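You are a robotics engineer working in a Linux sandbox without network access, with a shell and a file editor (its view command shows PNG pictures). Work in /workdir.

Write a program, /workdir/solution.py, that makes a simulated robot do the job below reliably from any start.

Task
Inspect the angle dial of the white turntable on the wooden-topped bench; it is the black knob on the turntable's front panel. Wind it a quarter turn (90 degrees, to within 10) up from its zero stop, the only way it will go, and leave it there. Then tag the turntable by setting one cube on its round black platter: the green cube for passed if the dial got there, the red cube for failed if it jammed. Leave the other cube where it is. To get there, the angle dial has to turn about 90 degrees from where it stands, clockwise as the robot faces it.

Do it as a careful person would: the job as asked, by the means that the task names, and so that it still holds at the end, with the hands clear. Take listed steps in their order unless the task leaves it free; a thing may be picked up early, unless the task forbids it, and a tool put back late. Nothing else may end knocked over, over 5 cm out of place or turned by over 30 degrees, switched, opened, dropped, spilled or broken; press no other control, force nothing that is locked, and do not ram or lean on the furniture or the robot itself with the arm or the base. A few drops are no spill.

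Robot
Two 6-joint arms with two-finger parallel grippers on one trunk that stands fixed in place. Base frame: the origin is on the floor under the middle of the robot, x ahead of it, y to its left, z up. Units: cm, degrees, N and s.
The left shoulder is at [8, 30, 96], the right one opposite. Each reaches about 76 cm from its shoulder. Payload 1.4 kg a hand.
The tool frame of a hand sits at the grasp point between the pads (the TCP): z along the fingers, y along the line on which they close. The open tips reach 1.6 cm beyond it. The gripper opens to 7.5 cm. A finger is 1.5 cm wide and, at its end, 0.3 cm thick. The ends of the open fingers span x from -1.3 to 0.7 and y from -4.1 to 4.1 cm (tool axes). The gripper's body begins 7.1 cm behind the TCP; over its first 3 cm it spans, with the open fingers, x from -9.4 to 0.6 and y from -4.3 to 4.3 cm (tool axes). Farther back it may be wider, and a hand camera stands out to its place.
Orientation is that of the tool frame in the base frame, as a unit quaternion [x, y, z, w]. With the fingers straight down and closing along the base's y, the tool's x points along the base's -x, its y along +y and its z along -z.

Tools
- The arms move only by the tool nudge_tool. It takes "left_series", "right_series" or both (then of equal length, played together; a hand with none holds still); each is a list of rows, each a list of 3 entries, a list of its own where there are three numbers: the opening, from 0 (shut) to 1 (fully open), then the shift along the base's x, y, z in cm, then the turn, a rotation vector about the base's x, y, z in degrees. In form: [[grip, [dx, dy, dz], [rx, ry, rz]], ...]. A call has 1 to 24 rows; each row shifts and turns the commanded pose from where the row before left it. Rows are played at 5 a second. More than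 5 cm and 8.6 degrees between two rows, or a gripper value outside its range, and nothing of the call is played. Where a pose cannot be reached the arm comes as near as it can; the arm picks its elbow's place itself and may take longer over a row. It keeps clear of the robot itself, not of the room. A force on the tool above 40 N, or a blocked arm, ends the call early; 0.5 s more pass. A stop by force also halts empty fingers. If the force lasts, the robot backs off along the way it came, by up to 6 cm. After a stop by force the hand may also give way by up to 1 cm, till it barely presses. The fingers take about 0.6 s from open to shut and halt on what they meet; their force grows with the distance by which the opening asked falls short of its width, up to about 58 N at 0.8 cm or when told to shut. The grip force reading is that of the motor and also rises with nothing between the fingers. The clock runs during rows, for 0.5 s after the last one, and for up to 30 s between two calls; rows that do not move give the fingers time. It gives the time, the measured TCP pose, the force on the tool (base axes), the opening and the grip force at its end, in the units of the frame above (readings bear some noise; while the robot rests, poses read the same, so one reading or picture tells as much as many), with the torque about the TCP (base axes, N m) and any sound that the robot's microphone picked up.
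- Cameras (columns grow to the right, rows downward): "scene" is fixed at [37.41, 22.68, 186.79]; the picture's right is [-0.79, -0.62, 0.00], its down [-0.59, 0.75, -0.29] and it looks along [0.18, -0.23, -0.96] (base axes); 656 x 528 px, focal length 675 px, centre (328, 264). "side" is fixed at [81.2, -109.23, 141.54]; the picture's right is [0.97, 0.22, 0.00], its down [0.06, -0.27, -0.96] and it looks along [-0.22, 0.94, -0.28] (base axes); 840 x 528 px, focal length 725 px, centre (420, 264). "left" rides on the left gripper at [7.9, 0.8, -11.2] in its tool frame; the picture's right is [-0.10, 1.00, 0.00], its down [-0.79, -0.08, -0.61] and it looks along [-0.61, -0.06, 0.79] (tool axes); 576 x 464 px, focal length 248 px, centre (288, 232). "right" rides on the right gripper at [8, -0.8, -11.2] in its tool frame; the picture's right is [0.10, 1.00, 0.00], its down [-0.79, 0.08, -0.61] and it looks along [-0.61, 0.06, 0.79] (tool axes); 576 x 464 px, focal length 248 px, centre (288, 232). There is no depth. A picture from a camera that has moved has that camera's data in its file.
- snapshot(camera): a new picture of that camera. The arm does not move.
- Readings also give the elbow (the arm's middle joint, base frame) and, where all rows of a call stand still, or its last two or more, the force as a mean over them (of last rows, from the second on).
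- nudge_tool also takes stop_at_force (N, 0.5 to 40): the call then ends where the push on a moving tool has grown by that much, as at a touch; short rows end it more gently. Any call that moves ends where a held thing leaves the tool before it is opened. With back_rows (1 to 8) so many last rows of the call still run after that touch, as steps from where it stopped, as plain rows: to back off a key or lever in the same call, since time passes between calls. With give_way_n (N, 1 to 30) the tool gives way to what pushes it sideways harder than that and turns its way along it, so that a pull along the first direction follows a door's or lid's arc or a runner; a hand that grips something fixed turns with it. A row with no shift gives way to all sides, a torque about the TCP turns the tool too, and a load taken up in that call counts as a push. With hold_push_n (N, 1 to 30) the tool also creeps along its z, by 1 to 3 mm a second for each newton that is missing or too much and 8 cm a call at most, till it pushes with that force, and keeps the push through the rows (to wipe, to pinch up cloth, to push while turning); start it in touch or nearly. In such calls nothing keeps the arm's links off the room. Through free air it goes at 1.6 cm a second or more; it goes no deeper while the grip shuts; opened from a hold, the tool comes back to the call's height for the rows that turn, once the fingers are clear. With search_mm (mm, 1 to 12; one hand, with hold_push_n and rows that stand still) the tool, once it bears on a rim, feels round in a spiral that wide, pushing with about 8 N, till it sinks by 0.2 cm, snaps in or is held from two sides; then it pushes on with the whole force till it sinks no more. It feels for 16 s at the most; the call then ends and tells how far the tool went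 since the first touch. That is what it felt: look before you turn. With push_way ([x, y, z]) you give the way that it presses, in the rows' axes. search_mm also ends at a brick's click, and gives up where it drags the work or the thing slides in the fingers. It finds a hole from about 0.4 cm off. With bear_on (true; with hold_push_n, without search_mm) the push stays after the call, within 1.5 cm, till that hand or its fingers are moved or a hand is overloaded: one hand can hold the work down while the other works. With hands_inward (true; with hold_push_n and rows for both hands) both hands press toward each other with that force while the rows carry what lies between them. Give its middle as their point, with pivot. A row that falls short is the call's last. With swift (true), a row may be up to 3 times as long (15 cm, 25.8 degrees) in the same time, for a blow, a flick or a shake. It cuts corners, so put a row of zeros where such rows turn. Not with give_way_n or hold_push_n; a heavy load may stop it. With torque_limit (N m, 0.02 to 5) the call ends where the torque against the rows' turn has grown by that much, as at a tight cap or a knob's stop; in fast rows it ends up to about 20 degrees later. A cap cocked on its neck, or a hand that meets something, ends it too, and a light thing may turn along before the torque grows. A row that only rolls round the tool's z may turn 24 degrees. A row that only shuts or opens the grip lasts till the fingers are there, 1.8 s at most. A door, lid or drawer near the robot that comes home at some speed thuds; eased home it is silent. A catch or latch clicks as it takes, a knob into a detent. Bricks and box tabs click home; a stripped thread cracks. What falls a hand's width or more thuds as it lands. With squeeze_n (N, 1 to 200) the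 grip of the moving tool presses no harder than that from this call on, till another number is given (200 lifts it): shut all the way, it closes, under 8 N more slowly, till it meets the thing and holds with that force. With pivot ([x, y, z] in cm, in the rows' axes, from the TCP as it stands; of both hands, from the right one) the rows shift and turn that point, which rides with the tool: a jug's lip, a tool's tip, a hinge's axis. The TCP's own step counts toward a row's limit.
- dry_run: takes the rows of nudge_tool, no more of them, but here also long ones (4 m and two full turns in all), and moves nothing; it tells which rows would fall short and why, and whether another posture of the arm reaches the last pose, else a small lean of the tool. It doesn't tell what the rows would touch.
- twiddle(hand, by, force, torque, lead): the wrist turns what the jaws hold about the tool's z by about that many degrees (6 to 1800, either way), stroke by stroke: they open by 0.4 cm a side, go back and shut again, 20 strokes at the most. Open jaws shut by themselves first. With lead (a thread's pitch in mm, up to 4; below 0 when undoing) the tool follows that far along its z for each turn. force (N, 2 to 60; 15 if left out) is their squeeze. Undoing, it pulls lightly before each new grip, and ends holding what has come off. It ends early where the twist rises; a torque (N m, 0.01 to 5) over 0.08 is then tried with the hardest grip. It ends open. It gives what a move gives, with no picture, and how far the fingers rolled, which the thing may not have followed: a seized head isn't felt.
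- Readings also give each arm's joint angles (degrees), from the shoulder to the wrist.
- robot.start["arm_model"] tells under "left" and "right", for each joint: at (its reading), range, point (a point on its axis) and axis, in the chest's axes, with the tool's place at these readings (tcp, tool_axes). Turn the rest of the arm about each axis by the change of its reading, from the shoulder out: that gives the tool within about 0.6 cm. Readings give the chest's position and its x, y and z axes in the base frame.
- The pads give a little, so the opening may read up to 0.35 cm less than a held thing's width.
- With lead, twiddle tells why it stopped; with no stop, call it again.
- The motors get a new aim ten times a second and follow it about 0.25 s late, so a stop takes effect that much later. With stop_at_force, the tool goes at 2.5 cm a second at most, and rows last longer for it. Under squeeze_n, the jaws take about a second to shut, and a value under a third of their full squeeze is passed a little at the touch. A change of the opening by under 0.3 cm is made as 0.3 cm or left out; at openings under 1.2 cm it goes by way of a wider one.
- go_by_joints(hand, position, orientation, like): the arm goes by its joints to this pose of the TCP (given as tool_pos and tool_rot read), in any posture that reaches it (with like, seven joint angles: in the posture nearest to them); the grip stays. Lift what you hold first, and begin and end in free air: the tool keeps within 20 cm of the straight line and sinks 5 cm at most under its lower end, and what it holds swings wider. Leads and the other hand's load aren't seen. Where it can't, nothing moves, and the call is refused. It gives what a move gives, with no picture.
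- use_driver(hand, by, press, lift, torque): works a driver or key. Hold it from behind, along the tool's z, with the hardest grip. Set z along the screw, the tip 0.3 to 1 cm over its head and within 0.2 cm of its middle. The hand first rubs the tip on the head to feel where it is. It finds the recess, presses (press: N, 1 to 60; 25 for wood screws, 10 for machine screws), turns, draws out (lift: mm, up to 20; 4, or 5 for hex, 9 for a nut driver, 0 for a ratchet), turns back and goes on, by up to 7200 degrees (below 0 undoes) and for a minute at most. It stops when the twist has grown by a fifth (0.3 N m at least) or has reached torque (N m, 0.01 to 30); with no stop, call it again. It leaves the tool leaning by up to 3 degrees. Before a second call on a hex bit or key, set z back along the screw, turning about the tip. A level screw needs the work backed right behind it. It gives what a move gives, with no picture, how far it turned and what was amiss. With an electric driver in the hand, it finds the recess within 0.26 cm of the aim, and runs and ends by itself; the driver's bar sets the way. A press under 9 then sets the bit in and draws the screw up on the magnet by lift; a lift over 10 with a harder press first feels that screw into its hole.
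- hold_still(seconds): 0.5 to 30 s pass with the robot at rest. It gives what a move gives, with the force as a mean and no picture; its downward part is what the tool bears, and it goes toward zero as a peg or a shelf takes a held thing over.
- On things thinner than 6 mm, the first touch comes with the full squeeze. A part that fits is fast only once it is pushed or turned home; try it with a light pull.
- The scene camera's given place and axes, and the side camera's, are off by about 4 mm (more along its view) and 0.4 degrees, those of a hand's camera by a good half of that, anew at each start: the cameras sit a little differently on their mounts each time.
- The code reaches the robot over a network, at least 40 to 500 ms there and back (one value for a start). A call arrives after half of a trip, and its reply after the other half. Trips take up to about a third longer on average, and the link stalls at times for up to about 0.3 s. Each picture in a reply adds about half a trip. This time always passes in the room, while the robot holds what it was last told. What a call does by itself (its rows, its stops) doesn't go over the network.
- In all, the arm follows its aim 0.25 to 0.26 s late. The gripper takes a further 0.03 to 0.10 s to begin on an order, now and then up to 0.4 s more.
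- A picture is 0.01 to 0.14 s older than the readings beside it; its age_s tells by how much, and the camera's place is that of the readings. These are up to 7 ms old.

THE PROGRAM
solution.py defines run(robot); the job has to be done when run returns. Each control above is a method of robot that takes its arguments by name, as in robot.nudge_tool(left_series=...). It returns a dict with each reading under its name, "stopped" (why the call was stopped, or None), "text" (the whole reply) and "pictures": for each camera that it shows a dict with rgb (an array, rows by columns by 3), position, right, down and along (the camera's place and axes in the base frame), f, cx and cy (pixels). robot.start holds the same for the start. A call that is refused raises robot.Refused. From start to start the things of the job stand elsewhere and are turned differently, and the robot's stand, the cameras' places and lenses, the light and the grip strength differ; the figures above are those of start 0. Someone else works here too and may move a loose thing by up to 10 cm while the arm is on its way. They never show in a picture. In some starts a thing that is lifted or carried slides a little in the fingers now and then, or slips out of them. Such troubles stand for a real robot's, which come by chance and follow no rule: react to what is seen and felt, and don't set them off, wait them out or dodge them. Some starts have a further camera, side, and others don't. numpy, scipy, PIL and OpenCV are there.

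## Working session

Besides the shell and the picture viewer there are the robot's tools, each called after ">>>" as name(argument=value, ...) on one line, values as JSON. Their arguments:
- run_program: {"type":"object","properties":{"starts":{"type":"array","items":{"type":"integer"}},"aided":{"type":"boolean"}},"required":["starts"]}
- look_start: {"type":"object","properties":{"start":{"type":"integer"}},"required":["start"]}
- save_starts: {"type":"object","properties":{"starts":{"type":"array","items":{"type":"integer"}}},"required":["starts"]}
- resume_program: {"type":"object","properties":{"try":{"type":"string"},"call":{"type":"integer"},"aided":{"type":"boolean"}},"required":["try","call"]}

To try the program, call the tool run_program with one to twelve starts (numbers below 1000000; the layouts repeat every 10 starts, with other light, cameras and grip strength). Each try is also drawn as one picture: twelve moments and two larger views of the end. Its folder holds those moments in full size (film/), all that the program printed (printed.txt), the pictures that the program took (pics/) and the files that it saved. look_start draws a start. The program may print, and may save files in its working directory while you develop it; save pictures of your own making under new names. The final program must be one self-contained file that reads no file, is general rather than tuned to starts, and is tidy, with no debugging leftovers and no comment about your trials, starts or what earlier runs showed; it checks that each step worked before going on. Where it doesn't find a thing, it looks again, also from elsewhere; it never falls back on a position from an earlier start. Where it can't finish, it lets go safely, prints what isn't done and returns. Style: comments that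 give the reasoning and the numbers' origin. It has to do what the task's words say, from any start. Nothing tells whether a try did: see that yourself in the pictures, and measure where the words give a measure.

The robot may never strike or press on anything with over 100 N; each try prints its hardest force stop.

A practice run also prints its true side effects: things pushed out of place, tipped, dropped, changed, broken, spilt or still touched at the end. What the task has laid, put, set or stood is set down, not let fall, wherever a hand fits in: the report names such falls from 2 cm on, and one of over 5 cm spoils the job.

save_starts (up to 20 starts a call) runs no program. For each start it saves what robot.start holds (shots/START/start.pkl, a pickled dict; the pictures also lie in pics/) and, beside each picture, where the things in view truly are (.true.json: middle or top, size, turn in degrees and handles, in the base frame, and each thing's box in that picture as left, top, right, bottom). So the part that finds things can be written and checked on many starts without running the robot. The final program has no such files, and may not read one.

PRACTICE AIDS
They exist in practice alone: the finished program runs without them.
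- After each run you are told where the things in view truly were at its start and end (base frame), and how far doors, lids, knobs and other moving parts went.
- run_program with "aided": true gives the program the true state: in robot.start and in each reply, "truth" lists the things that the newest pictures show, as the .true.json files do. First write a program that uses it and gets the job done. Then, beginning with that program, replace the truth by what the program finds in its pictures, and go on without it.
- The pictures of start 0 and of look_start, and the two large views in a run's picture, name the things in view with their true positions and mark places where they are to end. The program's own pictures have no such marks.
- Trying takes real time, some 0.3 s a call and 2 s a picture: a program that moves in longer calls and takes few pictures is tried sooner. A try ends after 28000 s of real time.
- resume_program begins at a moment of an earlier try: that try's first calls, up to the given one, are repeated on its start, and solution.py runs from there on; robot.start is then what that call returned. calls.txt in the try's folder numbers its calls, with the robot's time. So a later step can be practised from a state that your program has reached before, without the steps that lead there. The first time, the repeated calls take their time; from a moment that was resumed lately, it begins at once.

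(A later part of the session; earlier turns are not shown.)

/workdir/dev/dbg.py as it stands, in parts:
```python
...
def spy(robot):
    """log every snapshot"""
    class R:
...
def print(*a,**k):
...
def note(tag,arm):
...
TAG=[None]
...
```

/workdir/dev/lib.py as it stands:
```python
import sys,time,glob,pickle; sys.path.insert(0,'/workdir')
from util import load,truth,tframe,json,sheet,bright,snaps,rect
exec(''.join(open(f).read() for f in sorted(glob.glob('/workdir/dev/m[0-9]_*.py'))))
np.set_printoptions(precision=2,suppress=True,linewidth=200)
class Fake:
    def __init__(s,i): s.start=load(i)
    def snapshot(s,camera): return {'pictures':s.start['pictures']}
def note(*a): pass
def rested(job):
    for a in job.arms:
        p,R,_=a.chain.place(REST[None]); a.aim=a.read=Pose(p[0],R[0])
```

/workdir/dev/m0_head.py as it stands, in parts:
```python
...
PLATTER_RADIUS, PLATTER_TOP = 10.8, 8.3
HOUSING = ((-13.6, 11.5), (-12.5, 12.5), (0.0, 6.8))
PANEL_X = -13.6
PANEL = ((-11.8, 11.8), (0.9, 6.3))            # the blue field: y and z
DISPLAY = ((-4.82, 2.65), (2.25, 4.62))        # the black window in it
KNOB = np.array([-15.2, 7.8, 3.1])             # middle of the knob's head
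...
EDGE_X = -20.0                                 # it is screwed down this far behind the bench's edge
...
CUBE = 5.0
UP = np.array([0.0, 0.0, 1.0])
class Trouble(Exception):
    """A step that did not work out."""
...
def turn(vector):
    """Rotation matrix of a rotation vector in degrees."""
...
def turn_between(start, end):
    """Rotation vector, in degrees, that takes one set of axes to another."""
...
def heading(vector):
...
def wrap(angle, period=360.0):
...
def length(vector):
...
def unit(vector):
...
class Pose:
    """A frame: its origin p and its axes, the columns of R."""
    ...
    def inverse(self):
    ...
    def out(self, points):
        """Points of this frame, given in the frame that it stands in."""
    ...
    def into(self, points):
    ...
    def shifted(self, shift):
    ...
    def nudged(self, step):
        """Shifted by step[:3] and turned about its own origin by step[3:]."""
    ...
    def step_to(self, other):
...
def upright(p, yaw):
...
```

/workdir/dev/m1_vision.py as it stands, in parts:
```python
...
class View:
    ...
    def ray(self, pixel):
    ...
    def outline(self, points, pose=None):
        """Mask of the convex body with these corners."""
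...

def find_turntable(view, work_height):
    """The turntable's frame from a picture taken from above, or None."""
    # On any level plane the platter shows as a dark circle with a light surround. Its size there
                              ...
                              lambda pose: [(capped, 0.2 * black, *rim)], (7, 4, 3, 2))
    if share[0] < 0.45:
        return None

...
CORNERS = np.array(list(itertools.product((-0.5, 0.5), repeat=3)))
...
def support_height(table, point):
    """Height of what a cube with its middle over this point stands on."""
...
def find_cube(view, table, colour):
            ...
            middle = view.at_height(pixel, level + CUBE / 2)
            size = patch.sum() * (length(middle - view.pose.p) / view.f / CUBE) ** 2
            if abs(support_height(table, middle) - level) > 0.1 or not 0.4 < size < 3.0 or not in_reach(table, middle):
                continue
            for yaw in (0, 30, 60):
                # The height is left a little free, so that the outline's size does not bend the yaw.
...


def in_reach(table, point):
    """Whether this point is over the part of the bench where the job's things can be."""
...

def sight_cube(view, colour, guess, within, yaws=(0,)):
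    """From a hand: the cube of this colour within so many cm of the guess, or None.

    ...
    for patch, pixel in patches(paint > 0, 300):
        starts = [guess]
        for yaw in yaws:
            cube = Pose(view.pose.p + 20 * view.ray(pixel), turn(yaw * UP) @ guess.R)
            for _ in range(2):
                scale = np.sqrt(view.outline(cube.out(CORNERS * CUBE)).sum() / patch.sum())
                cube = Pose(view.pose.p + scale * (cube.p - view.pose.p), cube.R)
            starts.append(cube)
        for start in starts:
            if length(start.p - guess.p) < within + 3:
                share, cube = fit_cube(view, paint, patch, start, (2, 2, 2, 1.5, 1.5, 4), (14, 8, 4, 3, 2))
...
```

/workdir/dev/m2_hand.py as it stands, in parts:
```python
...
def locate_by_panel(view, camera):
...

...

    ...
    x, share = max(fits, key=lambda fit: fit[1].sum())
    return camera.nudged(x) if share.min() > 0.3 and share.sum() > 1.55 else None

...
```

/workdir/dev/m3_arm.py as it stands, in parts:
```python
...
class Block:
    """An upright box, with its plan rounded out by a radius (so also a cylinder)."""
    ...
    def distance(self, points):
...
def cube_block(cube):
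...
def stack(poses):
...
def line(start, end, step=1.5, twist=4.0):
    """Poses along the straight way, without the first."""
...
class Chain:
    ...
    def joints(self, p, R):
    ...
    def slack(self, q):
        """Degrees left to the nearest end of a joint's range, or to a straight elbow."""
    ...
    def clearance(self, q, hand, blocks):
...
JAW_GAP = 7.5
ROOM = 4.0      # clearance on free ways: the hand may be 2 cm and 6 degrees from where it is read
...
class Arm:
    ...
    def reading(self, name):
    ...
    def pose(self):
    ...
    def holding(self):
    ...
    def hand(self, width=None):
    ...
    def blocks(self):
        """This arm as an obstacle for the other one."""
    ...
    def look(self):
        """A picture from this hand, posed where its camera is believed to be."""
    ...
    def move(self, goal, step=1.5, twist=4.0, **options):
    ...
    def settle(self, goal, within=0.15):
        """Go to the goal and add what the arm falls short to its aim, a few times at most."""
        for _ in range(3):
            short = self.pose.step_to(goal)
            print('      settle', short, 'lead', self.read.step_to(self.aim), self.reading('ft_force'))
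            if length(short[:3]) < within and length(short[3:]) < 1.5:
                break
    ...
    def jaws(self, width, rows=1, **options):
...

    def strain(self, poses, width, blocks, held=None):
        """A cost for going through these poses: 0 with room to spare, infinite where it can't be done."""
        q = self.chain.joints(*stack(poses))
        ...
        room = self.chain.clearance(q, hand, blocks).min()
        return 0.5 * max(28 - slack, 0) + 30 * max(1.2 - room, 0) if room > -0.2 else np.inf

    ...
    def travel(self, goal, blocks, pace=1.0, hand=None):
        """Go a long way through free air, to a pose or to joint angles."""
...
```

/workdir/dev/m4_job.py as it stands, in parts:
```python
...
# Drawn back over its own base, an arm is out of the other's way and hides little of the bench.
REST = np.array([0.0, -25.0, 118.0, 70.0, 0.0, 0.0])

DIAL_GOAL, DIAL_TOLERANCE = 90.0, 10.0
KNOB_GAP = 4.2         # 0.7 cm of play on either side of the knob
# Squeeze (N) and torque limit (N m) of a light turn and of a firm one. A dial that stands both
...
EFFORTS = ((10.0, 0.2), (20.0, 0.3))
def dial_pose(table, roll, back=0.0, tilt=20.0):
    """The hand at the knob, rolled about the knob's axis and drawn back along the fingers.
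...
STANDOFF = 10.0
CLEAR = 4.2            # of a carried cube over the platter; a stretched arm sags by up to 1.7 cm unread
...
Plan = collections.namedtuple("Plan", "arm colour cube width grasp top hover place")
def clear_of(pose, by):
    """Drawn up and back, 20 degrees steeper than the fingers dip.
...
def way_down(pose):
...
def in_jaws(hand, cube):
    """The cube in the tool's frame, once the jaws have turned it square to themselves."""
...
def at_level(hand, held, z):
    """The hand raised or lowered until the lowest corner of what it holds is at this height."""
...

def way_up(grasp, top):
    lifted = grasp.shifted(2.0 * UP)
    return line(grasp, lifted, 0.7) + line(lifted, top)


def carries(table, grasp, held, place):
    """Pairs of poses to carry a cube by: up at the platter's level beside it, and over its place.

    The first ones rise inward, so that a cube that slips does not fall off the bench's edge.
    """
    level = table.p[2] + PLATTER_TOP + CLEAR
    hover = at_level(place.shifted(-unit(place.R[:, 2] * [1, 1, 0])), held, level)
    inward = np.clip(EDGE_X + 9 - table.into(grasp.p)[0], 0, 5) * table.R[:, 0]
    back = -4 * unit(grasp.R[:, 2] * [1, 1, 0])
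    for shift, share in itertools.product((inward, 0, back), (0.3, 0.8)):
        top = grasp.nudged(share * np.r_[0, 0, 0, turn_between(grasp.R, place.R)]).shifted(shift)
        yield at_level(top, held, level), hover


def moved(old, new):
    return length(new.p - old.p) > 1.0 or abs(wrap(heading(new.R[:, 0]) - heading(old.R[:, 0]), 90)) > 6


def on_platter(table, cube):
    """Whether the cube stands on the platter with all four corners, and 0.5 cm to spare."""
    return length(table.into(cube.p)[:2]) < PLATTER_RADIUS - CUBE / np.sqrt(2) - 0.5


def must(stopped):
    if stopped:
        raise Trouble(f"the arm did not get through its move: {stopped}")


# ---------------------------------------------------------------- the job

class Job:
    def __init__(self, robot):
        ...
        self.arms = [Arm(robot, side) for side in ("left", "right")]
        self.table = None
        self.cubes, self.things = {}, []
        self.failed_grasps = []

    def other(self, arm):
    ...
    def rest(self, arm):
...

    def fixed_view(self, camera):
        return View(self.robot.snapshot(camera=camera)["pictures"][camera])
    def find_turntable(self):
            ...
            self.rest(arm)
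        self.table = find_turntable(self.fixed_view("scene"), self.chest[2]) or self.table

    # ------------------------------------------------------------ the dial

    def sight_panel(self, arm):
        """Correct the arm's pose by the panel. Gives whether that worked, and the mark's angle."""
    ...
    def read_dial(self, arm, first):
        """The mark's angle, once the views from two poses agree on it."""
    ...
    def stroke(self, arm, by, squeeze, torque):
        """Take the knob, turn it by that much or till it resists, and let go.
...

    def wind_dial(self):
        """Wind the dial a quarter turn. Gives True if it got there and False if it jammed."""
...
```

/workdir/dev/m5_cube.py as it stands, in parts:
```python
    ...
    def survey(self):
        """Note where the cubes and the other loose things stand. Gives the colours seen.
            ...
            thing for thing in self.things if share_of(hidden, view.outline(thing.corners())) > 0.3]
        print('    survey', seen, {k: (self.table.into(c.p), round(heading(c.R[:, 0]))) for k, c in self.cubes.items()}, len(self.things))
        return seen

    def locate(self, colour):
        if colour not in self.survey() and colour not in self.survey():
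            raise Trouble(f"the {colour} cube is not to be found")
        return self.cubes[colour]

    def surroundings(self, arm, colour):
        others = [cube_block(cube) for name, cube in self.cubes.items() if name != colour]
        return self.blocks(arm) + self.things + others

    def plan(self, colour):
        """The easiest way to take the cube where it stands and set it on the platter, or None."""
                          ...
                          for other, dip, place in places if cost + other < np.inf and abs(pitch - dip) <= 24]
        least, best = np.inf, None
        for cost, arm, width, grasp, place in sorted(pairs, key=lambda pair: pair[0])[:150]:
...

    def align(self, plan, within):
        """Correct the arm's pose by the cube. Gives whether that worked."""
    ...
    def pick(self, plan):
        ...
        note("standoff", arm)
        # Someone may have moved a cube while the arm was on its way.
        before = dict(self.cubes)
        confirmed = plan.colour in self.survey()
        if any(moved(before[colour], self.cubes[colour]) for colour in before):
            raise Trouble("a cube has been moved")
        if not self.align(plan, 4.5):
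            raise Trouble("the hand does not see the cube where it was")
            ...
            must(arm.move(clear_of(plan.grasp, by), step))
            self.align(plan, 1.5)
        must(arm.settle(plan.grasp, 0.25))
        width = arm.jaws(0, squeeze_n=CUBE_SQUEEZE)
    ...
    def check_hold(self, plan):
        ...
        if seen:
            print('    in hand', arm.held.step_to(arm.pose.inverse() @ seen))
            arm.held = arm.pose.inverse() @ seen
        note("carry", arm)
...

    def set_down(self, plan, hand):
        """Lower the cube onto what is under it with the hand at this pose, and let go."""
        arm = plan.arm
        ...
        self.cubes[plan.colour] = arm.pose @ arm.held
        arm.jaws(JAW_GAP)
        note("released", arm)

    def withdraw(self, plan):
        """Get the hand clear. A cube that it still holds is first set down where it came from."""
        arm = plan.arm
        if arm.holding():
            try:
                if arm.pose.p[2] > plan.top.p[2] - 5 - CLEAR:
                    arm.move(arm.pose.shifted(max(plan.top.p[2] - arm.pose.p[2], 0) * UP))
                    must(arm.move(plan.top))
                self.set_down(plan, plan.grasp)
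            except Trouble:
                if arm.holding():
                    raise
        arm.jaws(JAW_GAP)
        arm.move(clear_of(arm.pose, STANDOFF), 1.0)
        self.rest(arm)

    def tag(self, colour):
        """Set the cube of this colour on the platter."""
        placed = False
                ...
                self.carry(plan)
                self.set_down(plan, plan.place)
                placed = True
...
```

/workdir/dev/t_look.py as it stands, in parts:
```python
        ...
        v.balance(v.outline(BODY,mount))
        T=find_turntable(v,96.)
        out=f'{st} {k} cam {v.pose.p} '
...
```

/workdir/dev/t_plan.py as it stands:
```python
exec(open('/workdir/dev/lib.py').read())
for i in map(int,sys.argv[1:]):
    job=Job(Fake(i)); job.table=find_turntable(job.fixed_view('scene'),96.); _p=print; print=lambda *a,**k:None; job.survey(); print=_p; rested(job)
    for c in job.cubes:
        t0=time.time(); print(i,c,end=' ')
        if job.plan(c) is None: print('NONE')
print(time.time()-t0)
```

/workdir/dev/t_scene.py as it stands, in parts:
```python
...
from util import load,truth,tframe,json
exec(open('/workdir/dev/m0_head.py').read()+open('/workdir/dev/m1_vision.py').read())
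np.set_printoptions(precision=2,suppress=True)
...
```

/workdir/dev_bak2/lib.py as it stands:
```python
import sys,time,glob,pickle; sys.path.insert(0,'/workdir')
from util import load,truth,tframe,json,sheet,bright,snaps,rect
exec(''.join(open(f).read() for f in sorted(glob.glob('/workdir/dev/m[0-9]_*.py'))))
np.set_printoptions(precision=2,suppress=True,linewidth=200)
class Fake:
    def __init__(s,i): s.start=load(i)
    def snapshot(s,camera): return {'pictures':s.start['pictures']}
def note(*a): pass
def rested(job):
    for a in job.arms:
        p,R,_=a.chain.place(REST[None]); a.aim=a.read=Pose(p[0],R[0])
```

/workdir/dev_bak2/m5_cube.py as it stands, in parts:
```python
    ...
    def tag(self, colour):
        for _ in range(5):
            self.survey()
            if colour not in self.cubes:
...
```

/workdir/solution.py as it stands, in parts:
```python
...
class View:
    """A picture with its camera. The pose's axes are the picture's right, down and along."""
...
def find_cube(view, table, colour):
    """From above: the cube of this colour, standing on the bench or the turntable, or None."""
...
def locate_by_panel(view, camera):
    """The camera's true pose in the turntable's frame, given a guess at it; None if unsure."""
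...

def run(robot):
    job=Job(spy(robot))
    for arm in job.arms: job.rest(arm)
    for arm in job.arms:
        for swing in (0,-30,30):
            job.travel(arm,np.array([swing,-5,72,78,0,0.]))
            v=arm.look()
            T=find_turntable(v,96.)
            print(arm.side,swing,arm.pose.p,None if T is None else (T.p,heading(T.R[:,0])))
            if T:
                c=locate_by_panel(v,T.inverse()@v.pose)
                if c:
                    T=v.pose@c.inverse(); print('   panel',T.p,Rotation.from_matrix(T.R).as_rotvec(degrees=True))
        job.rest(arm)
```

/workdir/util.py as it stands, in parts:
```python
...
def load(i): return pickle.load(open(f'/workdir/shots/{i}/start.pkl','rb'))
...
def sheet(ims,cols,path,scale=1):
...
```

View /workdir/v/a.png

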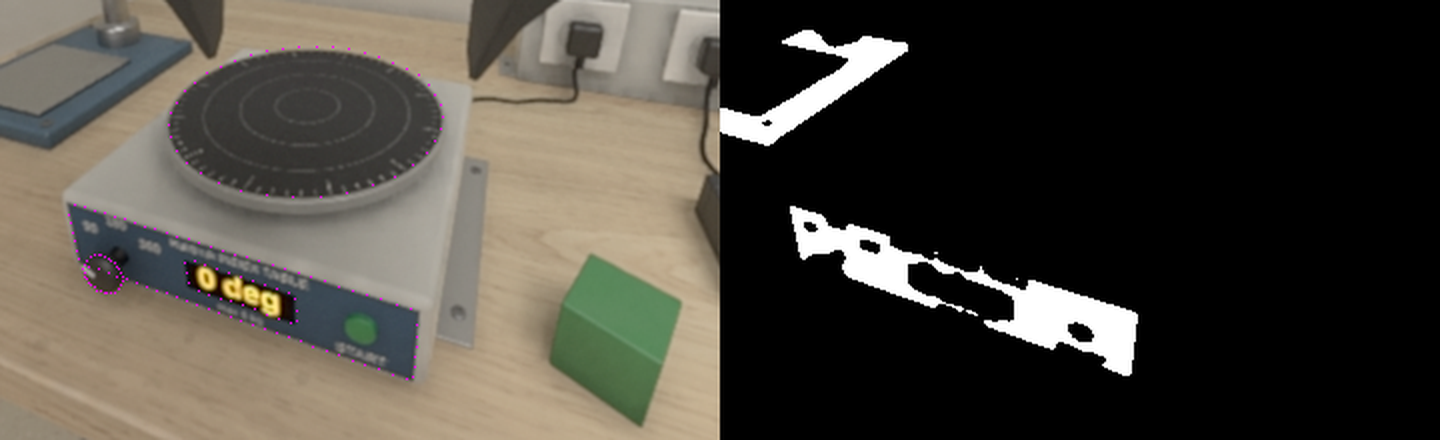

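```bash
cd /workdir && rm -rf dev_bak3 && cp -r dev dev_bak3 && cat dev/t_hand.py && ls runs | tr '\n' ' ' && python3 - <<'EOF'
import re
def sub(path,old,new,count=1):
    s=open(path).read(); assert s.count(old)>=1,(path,old); open(path,'w').write(s.replace(old,new,count))
# vision
sub('dev/m1_vision.py','''def find_turntable(view, work_height):
    """The turntable's frame from a picture taken from above, or None."""''','''def find_turntable(view, work_height, least=0.45):
    """The turntable's frame from a picture taken from above, or None.

    At least that share of the platter's rim must be borne out by the picture.
    """''')
sub('dev/m1_vision.py','if share[0] < 0.45:','if share[0] < least:')
sub('dev/m1_vision.py','''            size = patch.sum() * (length(middle - view.pose.p) / view.f / CUBE) ** 2
            if abs(support_height(table, middle) - level) > 0.1 or not 0.4 < size < 3.0 or not in_reach(table, middle):
                continue
''','''            if abs(support_height(table, middle) - level) > 0.1 or not in_reach(table, middle):
                continue
            if not 0.3 < patch.sum() / (1 + view.outline(middle + CORNERS * CUBE).sum()) < 2.0:
                continue
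''')
sub('dev/m1_vision.py','''def sight_cube(view, colour, guess, within, yaws=(0,)):''','''def sight_cube(view, colour, guess, within):''')
sub('dev/m1_vision.py','''        starts = [guess]
        for yaw in yaws:
            cube = Pose(view.pose.p + 20 * view.ray(pixel), turn(yaw * UP) @ guess.R)
            for _ in range(2):
                scale = np.sqrt(view.outline(cube.out(CORNERS * CUBE)).sum() / patch.sum())
                cube = Pose(view.pose.p + scale * (cube.p - view.pose.p), cube.R)
            starts.append(cube)
        for start in starts:
''','''        sized = Pose(view.pose.p + 20 * view.ray(pixel), guess.R)
        for _ in range(2):
            scale = np.sqrt(view.outline(sized.out(CORNERS * CUBE)).sum() / patch.sum())
            sized = Pose(view.pose.p + scale * (sized.p - view.pose.p), guess.R)
        for start in (guess, sized):
''')
sub('dev/m2_hand.py','''    return camera.nudged(x) if share.min() > 0.3 and share.sum() > 1.55 else None''','''    if share[2] <= 0.3 and share[:2].min() > 0.3 and share.sum() > 1.55: print('   KNOBLESS', share, x)  #DBG
    # Seen from the side, the knob stands before the wood and adds little.
    return camera.nudged(x) if share[:2].min() > 0.3 and share.sum() > 1.55 else None''')
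sub('dev/m3_arm.py','for _ in range(3):\n            short','for _ in range(5):\n            short')
sub('dev/m3_arm.py',"""            print('      settle', short, 'lead', self.read.step_to(self.aim), self.reading('ft_force'))\n""","")
sub('dev/m3_arm.py',"""self.reading('ft_force'))\n        return "it falls""","""self.reading('ft_force'))  #DBG\n        return "it falls""")
EOF
sed -i 's/T=find_turntable(v,96.)/T=find_turntable(v,96.,0.25)/' dev/t_look.py; python3 dev/t_look.py; python3 dev/t_scene.py
```

```text
exec(open('/workdir/dev/lib.py').read())
BODY=np.array([(0.6,y,z) for y in(-2,2) for z in(-7.3,-9.5)])
def handview(d):
    side=d['cam']; v=View(d); r=d['read']
    read=Pose(r[side+'_tool_pos'],Rotation.from_quat(r[side+'_tool_rot']).as_matrix())
    m=v.outline(read.out(BODY)); return v.balance(m),read,m
if __name__=='__main__':
  for run in sys.argv[1:]:
    i=int(run.split('start')[1]); T=Pose(*tframe(i)); err=np.zeros(6); out=[]
    for k,d in enumerate(snaps('runs/'+run)):
        if d['cam'] not in('left','right'): continue
        v,read,m=handview(d); mount=read.inverse()@v.pose
        cam=locate_by_panel(v,T.inverse()@read.nudged(err)@mount)
        now=[t['now'] for t in d['truth'] or [] if t['name']=='angle dial']
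        if cam is None: out.append('LOST'); continue
        err=read.step_to(T@cam@mount.inverse()); p=read_pointer(v,cam)
        out.append('none' if p is None else '%.1f'%(p+60-now[0]) if now else '%.0f'%(p+60))
    print(run,' '.join(out),err)
002_start0 003_start0 006_start0 006_start1 007_start2 007_start3 007_start4 007_start5 007_start6 008_start5 008_start7 008_start8 008_start9 009_start10 009_start12 009_start13 009_start15 009_start5 010_start0 010_start1 010_start2 010_start9 011_start0 011_start1 011_start3 011_start4 011_start5 011_start8 012_start66 012_start67 012_start70 012_start72 012_start74 012_start8 013_start72 014_start72 015_start80 015_start81 015_start83 015_start85 015_start86 015_start89 015_start92 015_start94 016_start72 017_start101 017_start89 017_start99 018_start100 018_start101 018_start107 100 0 cam [ 23.03  30.71 119.71] T [ 2.35 -1.05 -2.9 ] -1 panel [ 0.66 -0.75 -2.75 -0.41  1.98 -1.63] | known-panel [-1.7  -0.43  0.92 -0.07 -1.64  0.94]
        raw  green [-2.62  2.5 ] 2
        corr green [ 0.03 -0.38] 2
100 1 cam [ 21.2   22.17 119.74] T [ 2.66 -0.97 -2.75] -1 panel [ 0.75 -0.62 -2.38 -0.06  1.74 -1.84] | known-panel [-1.72 -0.53  0.65 -0.39 -1.5   1.17]
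        raw  green [-2.34  1.75] 1
        raw  red [-2.39  2.72] 3
        corr green [ 0.14 -0.38] 1
        corr red [ 0.18 -0.52] 2
100 2 cam [ 20.43  39.05 119.75] 
100 3 cam [ 23.14 -30.79 119.69] T [ 0.31  2.15 -0.23] -0 panel [-0.33  1.78  0.08  1.22 -0.24  1.22] | known-panel [-0.61  0.11  0.99 -1.37  0.1  -1.41]
        raw  green [-0.39  1.17] 1
        raw  red [-0.47  1.04] 1
        corr green [ 0.08 -0.02] -0
        corr red [ 0.04 -0.25] 0
100 4 cam [ 20.59 -39.   119.76] 
        raw  red [0.2  0.82] 0
100 5 cam [ 21.23 -22.25 119.73] T [ 1.47  2.53 -1.5 ] 1 panel [-0.26  1.88 -0.95  1.44  1.    1.41] | known-panel [-0.63  0.    0.68 -1.25 -0.82 -1.13]
        raw  green [-1.36  0.89] -0
        raw  red [-1.39  1.2 ] 1
        corr green [ 0.09 -0.08] 0
        corr red [ 0.04 -0.28] 0
101 0 cam [ 23.11  30.76 119.86] 
101 1 cam [ 21.3   22.11 119.8 ] | known-panel [-1.54  0.07  3.04  3.7   3.07  1.09]
101 2 cam [ 20.26  39.13 119.55] 
   KNOBLESS [0.75 0.57 0.3 ] [-0.15 -0.26  0.48  0.32  3.63 -0.69]
101 3 cam [ 22.96 -30.62 119.72] T [ 1.04 -0.37  2.14] 3 panel [ 1.89 -0.91  1.7  -2.23 -2.4   1.11] | known-panel [-0.29 -0.08  0.48  2.8   2.34 -0.69]
   KNOBLESS [0.95 0.52 0.17] [ 2.08 -3.18  1.31  2.62  3.65  3.71]
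   KNOBLESS [0.95 0.52 0.17] [ 0.33  0.26  0.2   2.64  3.77 -0.54]
101 4 cam [ 20.3  -39.21 119.69] T [-0.05 -1.29  1.05] 4 panel [ 0.16 -1.93  1.34 -4.41 -0.9   0.66] | known-panel [ 0.42 -0.05  0.2   4.54  0.8  -0.54]
        raw  green [ 1.07 -3.64] 1
        corr green [-0.02  0.13] -1
101 5 cam [ 21.24 -22.02 119.76] 
107 0 cam [ 23.13  30.74 119.71] T [ 0.01 -2.62 -1.61] -8 panel [-1.   -1.62 -1.01  2.17 -0.96 -5.4 ] | known-panel [-0.33 -0.88  0.59 -2.54  1.31  4.97]
107 1 cam [ 21.42  22.17 119.78] T [ 0.7  -2.64  0.72] -6 panel [ 0.64 -2.24  1.13  1.52 -2.68 -4.91] | known-panel [-0.49 -0.5   0.4  -1.8   2.82  4.62]
        raw  green [-1.39 -1.31] -5
        raw  red [-2.6  -0.13] -6
        corr green [ 0.02 -0.34] 2
        corr red [ 0.04 -0.56] 1
107 2 cam [ 20.38  39.06 119.77] 
107 3 cam [ 23.07 -30.71 119.47] T [-0.3   2.23  0.79] 34 
        raw  green [1.61 1.62] 3
        raw  red [1.93 1.1 ] 4
107 4 cam [ 20.57 -39.27 119.68] 
        raw  red [ 0.62 -0.05] 4
107 5 cam [ 21.39 -21.93 119.75] T [-0.04  3.81  1.27] 4 panel [ 0.32  4.13  1.17  1.61 -1.74  3.73] | known-panel [-0.71 -0.61  1.09 -1.37  2.4  -3.33]
        raw  green [1.99 3.13] 3
        raw  red [2.16 2.58] 3
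        corr green [ 0.   -0.17] -0
        corr red [ 0.08 -0.34] 0
11 red NONE
14 red [-0.63  0.26 -0.1 ]
16 red NONE
21 red NONE
51 red NONE
time 0.19745326042175293
60 [ 0.01 -0.01  0.12  0.09] [0.48 0.49 0.53 0.44] [1.04 1.3  1.43 1.12]
60 [-0.06  0.02 -0.22] [0.13 0.09 0.47] [0.45 0.24 1.1 ]
56 [-0.07  0.05 -0.13] [0.2  0.12 0.32] [0.63 0.27 0.77]
```

```bash
cd /workdir && python3 -c "
from util import *
sheet([bright(load(i)['pictures']['scene']['rgb']) for i in (11,21,51,16)],2,'v/a.png',0.8)
"; python3 dev/t_hand.py 009_start10 009_start12 009_start13 009_start15 009_start5 010_start0 010_start1 010_start2 010_start9 008_start7 008_start8 2>&1 | cut -c1-220
```

```text
009_start10 0.2 0.1 -0.3 -0.1 -0.0 0.2 -0.1 [-0.84  0.4   0.31 -0.67 -2.37  0.45]
009_start12 1.3 0.2 -0.1 0.5 0.2 0.9 0.3 [-0.86 -0.37  0.59 -0.85 -2.12 -1.85]
009_start13 1.3 0.2 -0.2 0.5 0.6 -0.1 0.8 [-0.26  0.27 -0.84  2.5   0.51  0.36]
009_start15 0.4 -0.5 0.5 0.2 -0.3 -0.4 0.5 [ 0.14 -0.24 -0.37 -1.97  0.79  0.91]
009_start5 1.4 -0.0 -0.3 0.5 0.4 -0.4 0.4 [ 0.04  0.21 -0.39 -1.87  0.72  0.84]
   KNOBLESS [0.82 0.8  0.  ] [-0.18  0.73  0.45  0.13  1.27 -2.12]
010_start0 none none none LOST [ 0.28  0.23 -0.05  0.22  0.5  -0.83]
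010_start1 LOST LOST LOST LOST LOST LOST LOST [0. 0. 0. 0. 0. 0.]
   KNOBLESS [0.99 0.5  0.17] [-0.31 -0.17  0.44  0.42  0.8  -0.18]
   KNOBLESS [0.99 0.65 0.07] [-0.02 -0.14  0.02 -0.08  0.27 -0.28]
010_start2 none none none none LOST LOST LOST [-0.3  -0.51  0.35  0.29 -0.26 -0.47]
010_start9 LOST LOST LOST LOST LOST LOST LOST [0. 0. 0. 0. 0. 0.]
008_start7 1.8 0.3 -0.2 0.5 -0.5 -0.2 0.1 [ 0.24  0.24 -0.57 -3.87 -1.35  2.01]
008_start8 1.2 0.1 0.0 0.5 -0.1 -0.3 0.4 [-0.1   0.25  0.46 -3.14 -2.83 -0.44]
```

View /workdir/v/a.png

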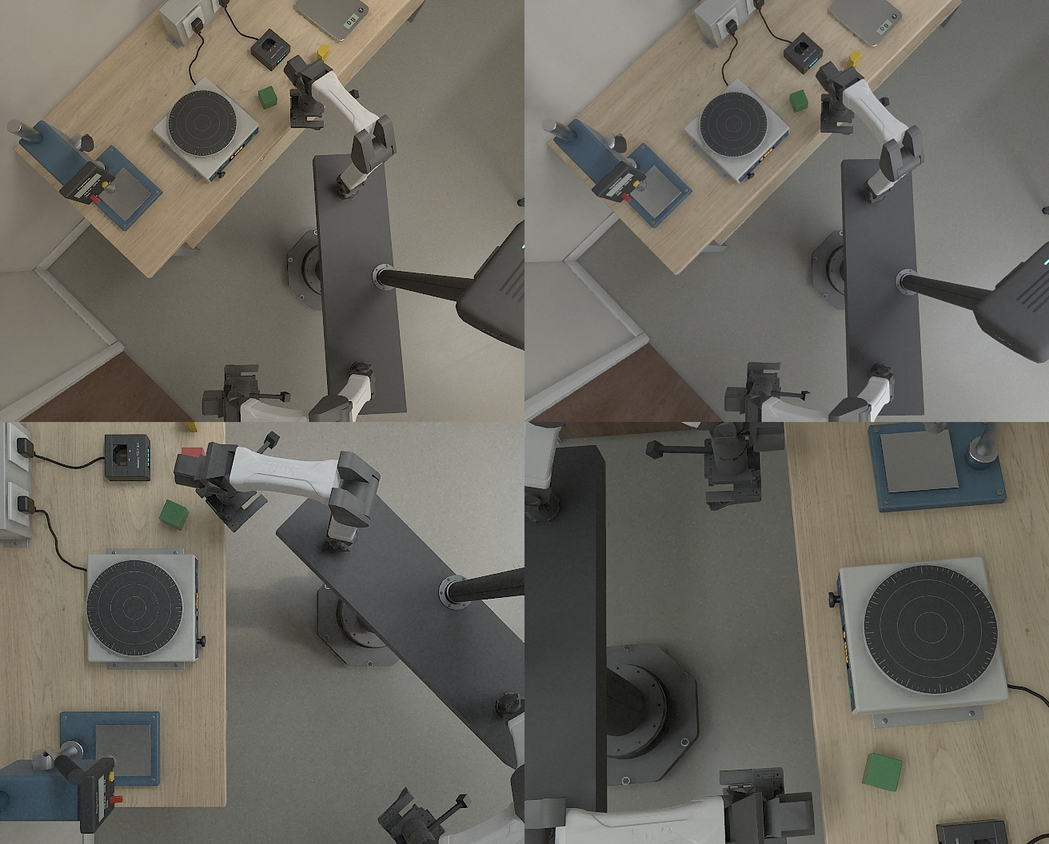

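```bash
cd /workdir && python3 - <<'EOF'
def sub(path,old,new,count=1):
    s=open(path).read(); assert s.count(old)>=1,(path,old); open(path,'w').write(s.replace(old,new,count))
sub('dev/m0_head.py','''PANEL_X = -13.6
''','''PLATE = ((-10.2, 8.5), (-15.0, 15.0), (0.0, 0.3))      # the mounting plate under the housing
PANEL_X = -13.6
''')
p='dev/m4_job.py'
sub(p,'''70.0, 0.0, 0.0])
''','''70.0, 0.0, 0.0])
# Raised, the hand is no farther out than it starts, and its camera overlooks the bench.
RAISED = np.array([0.0, -5.0, 72.0, 78.0, 0.0, 0.0])
''')
s=open(p).read()
a=s.index('def way_up(grasp, top):'); b=s.index('def moved(old, new):')
s=s[:a]+'''def way_up(grasp, top):
    """Off the bench, sideways to under the top pose, and up to it."""
    lifted = grasp.shifted(1.8 * UP)
    aside = Pose([*top.p[:2], grasp.p[2] + 4.0], grasp.R)
    return line(grasp, lifted, 0.7) + line(lifted, aside) + line(aside, top)


def lifts(table, cube, things):
    """Sideways shifts to lift a cube with, each with a cost.

    A load is best raised over clear bench: its corners 2 cm from other things (5.5 cm from its
    middle) and 5.5 cm from the bench's edge (9 from its middle).
    """
    shifts = np.array([table.R @ (x, y, 0) for x in range(-4, 5, 2) for y in range(-4, 5, 2)])
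    spots = cube.p + shifts
    room = np.min([block.distance(spots * [1, 1, 0] + table.p * UP)
                   for block in things + [Block(table, *HOUSING), Block(table, *PLATE)]], axis=0)
    costs = np.clip(5.5 - room, 0, 5.5) + np.maximum(EDGE_X + 9 - table.into(spots)[:, 0], 0) + 0.2 * length(shifts)
    # Besides the best ones: straight up, and toward the robot for an arm that is at full stretch.
    return [(costs[k], shifts[k]) for k in {*np.argsort(costs)[:4], 12, 2}]


def carries(table, grasp, held, place, shifts):
    """Ways to carry a cube: a cost, and the poses up beside the platter and over its place.

    The hand may have to begin its turn on the way up, but the cube should stay level if it can.
    """
    level = table.p[2] + PLATTER_TOP + CLEAR
    hover = at_level(place.shifted(-unit(place.R[:, 2] * [1, 1, 0])), held, level)
    for (cost, shift), share in itertools.product(shifts, (0.0, 0.3, 0.8)):
        twist = share * turn_between(grasp.R, place.R)
        yield cost + 0.15 * length(twist[:2]), at_level(grasp.nudged(np.r_[shift, twist]), held, level), hover


'''+s[b:]
a=s.index('    def fixed_view(self, camera):'); b=s.index('    # ------------------------------------------------------------ the dial')
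s=s[:a]+'''    def retire(self, arm):
        """Draw an open hand back from what it is at, and bring the arm to rest."""
        if self.table and self.table.into(arm.pose.p)[0] > EDGE_X - 3:
            arm.move(clear_of(arm.pose, STANDOFF), 1.0)
        self.rest(arm)

    def scene(self):
        return View(self.robot.snapshot(camera="scene")["pictures"]["scene"])

    def lookouts(self, spots):
        """Raise a hand toward each of these spots in turn and yield its arm, the nearer arm first."""
        for arm in sorted(self.arms, key=lambda arm: length(spots[0] - arm.chain.foot)):
            for spot in spots:
                q = np.r_[heading(spot - arm.chain.foot), RAISED[1:]]
                if arm.chain.clearance(q[None], arm.hand(), self.blocks(arm))[0] > ROOM:
                    self.travel(arm, q)
                    yield arm
            self.rest(arm)

    # ------------------------------------------------------------ the turntable

    def find_turntable(self):
        self.table = find_turntable(View(self.robot.start["pictures"]["scene"]), self.chest[2])
        for arm in self.arms:
            self.rest(arm)
        self.table = find_turntable(self.scene(), self.chest[2]) or self.table
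        if self.table is None:
            self.search_turntable()

    def search_turntable(self):
        """Look for the turntable with the hands' cameras: ahead, and 45 degrees to either side."""
        for arm in self.lookouts([self.chest + turn(angle * UP) @ [70, 0, 0] for angle in (0, -45, 45)]):
            # A hand's unknown lean spoils the fit of the rim, so the panel has to confirm the find.
            view = arm.look()
            rough = find_turntable(view, self.chest[2], least=0.25)
            if rough and self.place_turntable(view, rough):
                # From 25 cm, that lean matters half as much.
                near = dial_pose(self.table, 0, 15, 35)
                if arm.strain([near], JAW_GAP, self.blocks(arm)) < np.inf:
                    self.travel(arm, near)
                    self.place_turntable(arm.look(), self.table)
                self.rest(arm)
                return
        raise Trouble("the turntable is not to be found")

    def place_turntable(self, view, guess):
        """Set the turntable's frame by its panel in a hand's picture. Gives whether that worked."""
        camera = locate_by_panel(view, guess.inverse() @ view.pose)
        if camera:
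            seen = view.pose @ camera.inverse()
            self.table = upright(seen.out(KNOB), heading(seen.R[:, 0])) @ Pose(-KNOB)
        print('    placed table', camera is not None, self.table and (self.table.p, heading(self.table.R[:, 0])))  #DBG
        return camera is not None

'''+s[b:]
a=s.index('    def wind_dial(self):')
s=s[:a]+'''    def wind_dial(self, arm):
        """Wind the dial a quarter turn. Gives True if it got there and False if it jammed."""
        self.travel(arm, dial_pose(self.table, 0, 9, 30))
        mark = self.read_dial(arm, (0, 9, 30))
        if self.zero is None:
            self.zero = mark
        note(f"zero {self.zero:.1f}", arm)
        angle, stalls = wrap(mark - self.zero), 0
        for _ in range(10):
            missing = DIAL_GOAL - angle
            if abs(missing) < 4 or stalls == len(EFFORTS):
                break
            # Strokes of up to 50 degrees keep the camera, which swings under the knob, off the bench.
            held = self.stroke(arm, missing / np.ceil(abs(missing) / 50), *EFFORTS[stalls])
            across = self.table.R.T @ arm.pose.R[:, 1]
            before, angle = angle, wrap(self.read_dial(arm, (heading(across[1:]), 3.5, 20)) - self.zero)
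            note(f"angle {angle:.1f}", arm)
            stalls += held and abs(angle - before) < 3
        reached = abs(DIAL_GOAL - angle) < DIAL_TOLERANCE
        if not reached and stalls < len(EFFORTS):
            raise Trouble(f"the dial stands at {angle:.0f} degrees and the fingers keep missing it")
        print(f"The dial {'got to' if reached else 'jammed at'} {angle:.0f} degrees.")
        return reached

    def inspect_dial(self):
        """Wind the dial with the arm that is most at ease there. Gives whether it passed."""
        def ease(arm):
            poses = [dial_pose(self.table, roll, back) for roll in (-25, 0, 25) for back in (0, 9)]
            q = arm.chain.joints(*stack(poses))
            return min(arm.chain.slack(q).min(), 2 * arm.chain.clearance(q, arm.hand(), self.other(arm).blocks()).min())

        for attempt in range(3):
            if attempt and self.zero is None:       # the panel was not where it seemed from above
                self.search_turntable()
            arm = max(self.arms, key=ease)
            try:
                return self.wind_dial(arm)
            except Trouble as trouble:
                print(f"Backing off the dial, as {trouble}.")
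            finally:
                arm.jaws(max(arm.width, KNOB_GAP))
                self.retire(arm)
        raise Trouble("three attempts at the dial came to nothing")
'''
s=s.replace('''        self.table = None
        self.cubes''','''        self.table = None
        self.zero = None        # where the dial's mark stood at first
        self.cubes''')
open(p,'w').write(s)

p='dev/m5_cube.py'
sub(p,'self.fixed_view("scene")','self.scene()')
sub(p,"len(self.things))\n","len(self.things))  #DBG\n")
sub(p,'''        if colour not in self.survey() and colour not in self.survey():
            raise Trouble(f"the {colour} cube is not to be found")
        return self.cubes[colour]
''','''        """Where the cube is now: from above or, failing that twice, from the raised hands."""
        if colour in self.survey() or colour in self.survey():
            return self.cubes[colour]
        for arm in self.lookouts(self.table.out([(-10, y, 0) for y in (-15, -40, 10)])):
            self.sight_panel(arm)       # where the panel is in view, this takes out the hand's lean
            cube = find_cube(arm.look(), self.table, colour)
            note(f"lookout {cube and self.table.into(cube.p)}", arm)
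            if cube:
                self.cubes[colour] = cube
                self.rest(arm)
                return cube
        raise Trouble(f"the {colour} cube is not to be found")
''')
sub(p,'''    def surroundings(self, arm, colour):
        others = [cube_block(cube) for name, cube in self.cubes.items() if name != colour]
        return self.blocks(arm) + self.things + others
''','''    def loose(self, colour):
        """All loose things but the cube of this colour."""
        return self.things + [cube_block(cube) for name, cube in self.cubes.items() if name != colour]

    def surroundings(self, arm, colour):
        return self.blocks(arm) + self.loose(colour)
''')
s=open(p).read()
a=s.index('        least, best = np.inf, None'); b=s.index('    def align(self, plan, within):')
s=s[:a]+'''        shifts = lifts(self.table, cube, self.loose(colour))
        least, best = np.inf, None
        for cost, arm, width, grasp, place in sorted(pairs, key=lambda pair: pair[0])[:150]:
            held = in_jaws(grasp, cube)
            for extra, top, hover in carries(self.table, grasp, held, place, shifts):
                if cost + extra < least:
                    way = way_up(grasp, top)[3:] + line(top, hover)
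                    total = cost + extra + arm.strain(way, CUBE, self.surroundings(arm, colour), held)
                    if total < least:
                        least, best = total, Plan(arm, colour, cube, width, grasp, top, hover, place)
        show_plan(self, best, least)  #DBG
        return best

    def check_scene(self, plan):
        """See that nobody has moved a cube since the plan. Gives whether its own one was seen."""
        before = dict(self.cubes)
        seen = self.survey()
        if any(moved(before[colour], self.cubes[colour]) for colour in before):
            raise Trouble("a cube has been moved")
        return plan.colour in seen

'''+s[b:]
s=s.replace('''        # Someone may have moved a cube while the arm was on its way.
        before = dict(self.cubes)
        confirmed = plan.colour in self.survey()
        if any(moved(before[colour], self.cubes[colour]) for colour in before):
            raise Trouble("a cube has been moved")
''','''        confirmed = self.check_scene(plan)
        if arm.strain(way_down(plan.grasp), plan.width, self.surroundings(arm, plan.colour), spare=-1.0) == np.inf:
            raise Trouble("something has been put in the hand's way")
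''')
s=s.replace('''            self.align(plan, 1.5)
        must(arm.settle(plan.grasp, 0.25))''','''            if not self.align(plan, 1.5):
                self.check_scene(plan)
        must(arm.settle(plan.grasp, 0.35))''')
s=s.replace("arm.pose.inverse() @ seen))\n","arm.pose.inverse() @ seen))  #DBG\n")
s=s.replace('''    def set_down(self, plan, hand):
        """Lower the cube onto what is under it with the hand at this pose, and let go."""''','''    def set_down(self, plan, hand, width):
        """Lower the cube onto what is under it with the hand at this pose, and open to this width."""''')
s=s.replace('''        arm.jaws(JAW_GAP)
        note("released", arm)''','''        arm.jaws(width)
        note("released", arm)''')
a=s.index('    def withdraw(self, plan):'); b=s.index('    def tag(self, colour):')
s=s[:a]+'''    def withdraw(self, plan):
        """Get the hand clear. A cube still in it is set down where it came from, or else where it is."""
        arm = plan.arm
        for back in (True, False):
            try:
                if back and arm.holding() and arm.pose.p[2] > plan.grasp.p[2] + 4:
                    arm.move(arm.pose.shifted(max(plan.top.p[2] - arm.pose.p[2], 0) * UP))
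                    must(arm.move(plan.top))
                if arm.holding():
                    self.set_down(plan, plan.grasp if back else arm.pose, plan.width)
            except Trouble as trouble:
                print(f"The cube is not set down, as {trouble}.")
        if arm.holding():
            raise Trouble("the hand has found no place to set the cube down")
        arm.jaws(max(arm.width, plan.width))
        self.retire(arm)

'''+s[b:]
s=s.replace("self.set_down(plan, plan.place)","self.set_down(plan, plan.place, JAW_GAP)")
s+='''
    def give_up(self):
        """Bring the empty hands to rest. One that found no place for its cube does not drop it."""
        for arm in self.arms:
            try:
                if not arm.holding():
                    arm.jaws(max(arm.width, KNOB_GAP))
                    self.retire(arm)
            except (Trouble, self.robot.Refused) as trouble:
                print(f"The {arm.side} arm stays where it is, as {trouble}.")
'''
open(p,'w').write(s)

p='dev/m3_arm.py'
sub(p,'''    def strain(self, poses, width, blocks, held=None):
        """A cost for going through these poses: 0 with room to spare, infinite where it can't be done."""''','''    def strain(self, poses, width, blocks, held=None, spare=-0.2):
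        """A cost for going through these poses: 0 with room enough, infinite with less than `spare`."""''')
sub(p,'if room > -0.2 else','if room > spare else')
open('dev/m6_run.py','w').write('''

def run(robot):
    job = Job(robot)
    undone = "the dial is not inspected and the turntable is not tagged"
    try:
        job.find_turntable()
        job.survey()
        colour = "green" if job.inspect_dial() else "red"
        undone = f"the turntable is not tagged with the {colour} cube"
        job.tag(colour)
        print(f"The {colour} cube stands on the platter.")
    except (Trouble, robot.Refused) as trouble:
        print(f"Not done: {undone}, as {trouble}.")
        job.give_up()
''')
open('dev/dbg.py','a').write('''def show_plan(job,P,least):
    if not P: print('plan NONE'); return
    pit=lambda q:np.degrees(np.arcsin(-q.R[2,2])); T=job.table
    print(f'plan {P.arm.side} cost {least:.1f} cube',T.into(P.cube.p),f'yaw {heading(T.R.T@P.grasp.R[:,2]):.0f} pitch {pit(P.grasp):.0f}>{pit(P.top):.0f}>{pit(P.place):.0f} w {P.width} shift',(T.R.T@(P.top.p-P.grasp.p))[:2],'place',T.into(P.place.p),
      'slack',[round(P.arm.chain.slack(P.arm.chain.joints(*stack(w))).min()) for w in (way_down(P.grasp),way_up(P.grasp,P.top)+line(P.top,P.hover),way_down(P.place))])
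''')
open('dev/e9.py','w').write('''
_run=run; _tag=Job.tag
def tag(self,c): TAG[0]=1; _tag(self,c)
Job.tag=tag
def run(robot): _run(spy(robot))
''')
open('dev/lib.py','a').write("exec('def show_plan'+open('/workdir/dev/dbg.py').read().split('def show_plan')[1])\n")
EOF
cat > dev/build.sh <<'EOF'
#!/bin/bash
# build.sh extras... : debug build;  build.sh (no args): final build
cd /workdir/dev
if [ $# -eq 0 ]; then cat m[0-9]_*.py | grep -vE '^\s*note\(|#DBG$' > ../solution.py
else cat m[0-9]_*.py dbg.py "$@" > ../solution.py; fi
python3 -m py_compile ../solution.py
EOF
sed -i "s/job.fixed_view('scene')/job.scene()/" dev/t_plan.py dev/t_place.py
python3 dev/t_plan.py 0 1 2 3 4 5 6 7 8 9
```

```text
0 green plan right cost 39.7 cube [-12.79 -17.02   2.5 ] yaw 20 pitch 12>12>12 w 6.4 shift [ 2. -4.] place [-6.09 -3.03 11.5 ] slack [50, 27, 32]
0 red plan right cost 22.5 cube [-16.07 -31.87   2.5 ] yaw -0 pitch 12>12>12 w 7.5 shift [ 4. -0.] place [-6.09 -3.03 11.5 ] slack [36, 27, 32]
1 green plan right cost 0.0 cube [ -7.9 -22.4   2.5] yaw -24 pitch 40>40>40 w 7.5 shift [0. 0.] place [-0.75 -0.27 11.5 ] slack [50, 51, 45]
1 red plan right cost 0.4 cube [-12.51 -35.27   2.5 ] yaw 0 pitch 40>40>40 w 7.5 shift [2. 0.] place [-0.75 -0.27 11.5 ] slack [51, 50, 45]
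2 green plan right cost 23.5 cube [ -8.36 -18.84   2.5 ] yaw 45 pitch 36>36>32 w 7.5 shift [ 0. -2.] place [-2.46 -1.33 11.5 ] slack [54, 28, 37]
2 red plan right cost 2.0 cube [-12.74 -27.94   2.5 ] yaw 0 pitch 28>28>28 w 7.5 shift [ 2. -0.] place [-2.09 -0.94 11.5 ] slack [42, 34, 42]
3 green plan right cost 24.9 cube [-12.71 -22.22   2.5 ] yaw -3 pitch 12>12>12 w 7.5 shift [ 2. -0.] place [-4.77 -2.27 11.5 ] slack [47, 23, 28]
3 red plan right cost 17.0 cube [-16.31 -31.84   2.5 ] yaw -1 pitch 12>12>12 w 7.5 shift [ 4. -0.] place [-4.77 -2.27 11.5 ] slack [32, 23, 28]
4 green plan right cost 2.4 cube [ -8.37 -21.33   2.5 ] yaw 39 pitch 40>40>32 w 7.5 shift [0. 0.] place [-1.58 -0.86 11.5 ] slack [58, 28, 38]
4 red plan right cost 2.0 cube [-12.81 -28.97   2.5 ] yaw -0 pitch 32>32>32 w 7.5 shift [2. 0.] place [-1.58 -0.86 11.5 ] slack [45, 29, 38]
5 green plan right cost 7.1 cube [ -7.37 -19.99   2.5 ] yaw 53 pitch 56>50>48 w 7.5 shift [ 0. -2.] place [-0.7  -0.38 11.5 ] slack [22, 34, 29]
5 red plan right cost 2.0 cube [-16.18 -31.95   2.5 ] yaw 0 pitch 44>44>44 w 7.5 shift [4. 0.] place [-0.7  -0.38 11.5 ] slack [31, 32, 38]
6 green plan right cost 6.2 cube [-10.01 -22.13   2.5 ] yaw -21 pitch 20>20>16 w 7.5 shift [0. 0.] place [-3.6  -1.17 11.5 ] slack [53, 30, 36]
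6 red plan right cost 6.6 cube [-12.8  -37.83   2.5 ] yaw -0 pitch 20>20>16 w 7.5 shift [2. 0.] place [-3.6  -1.17 11.5 ] slack [56, 30, 36]
7 green plan left cost 4.5 cube [-12.45 -22.2    2.5 ] yaw -12 pitch 20>20>28 w 7.5 shift [2. 2.] place [-1.7   0.55 11.5 ] slack [43, 30, 57]
7 red plan right cost 7.0 cube [-16.96 -31.85   2.5 ] yaw -1 pitch 28>28>28 w 7.5 shift [ 4. -0.] place [-2.9  -1.55 11.5 ] slack [35, 27, 36]
8 green plan left cost 13.7 cube [-12.54 -21.94   2.5 ] yaw -20 pitch 12>12>16 w 7.5 shift [-4. -0.] place [-3.64  1.04 11.5 ] slack [38, 31, 37]
8 red plan right cost 21.0 cube [-15.01 -31.89   2.5 ] yaw -0 pitch 16>16>12 w 7.5 shift [ 4. -0.] place [-6.   -3.19 11.5 ] slack [41, 31, 35]
9 green plan right cost 23.4 cube [-10.87 -23.33   2.5 ] yaw -37 pitch 24>24>12 w 6.4 shift [ 0. -2.] place [-5.23 -2.47 11.5 ] slack [30, 24, 31]
9 red plan right cost 16.8 cube [-13.11 -34.31   2.5 ] yaw -1 pitch 12>12>12 w 7.5 shift [ 2. -0.] place [-5.23 -2.47 11.5 ] slack [40, 25, 31]
1.6107714176177979
```

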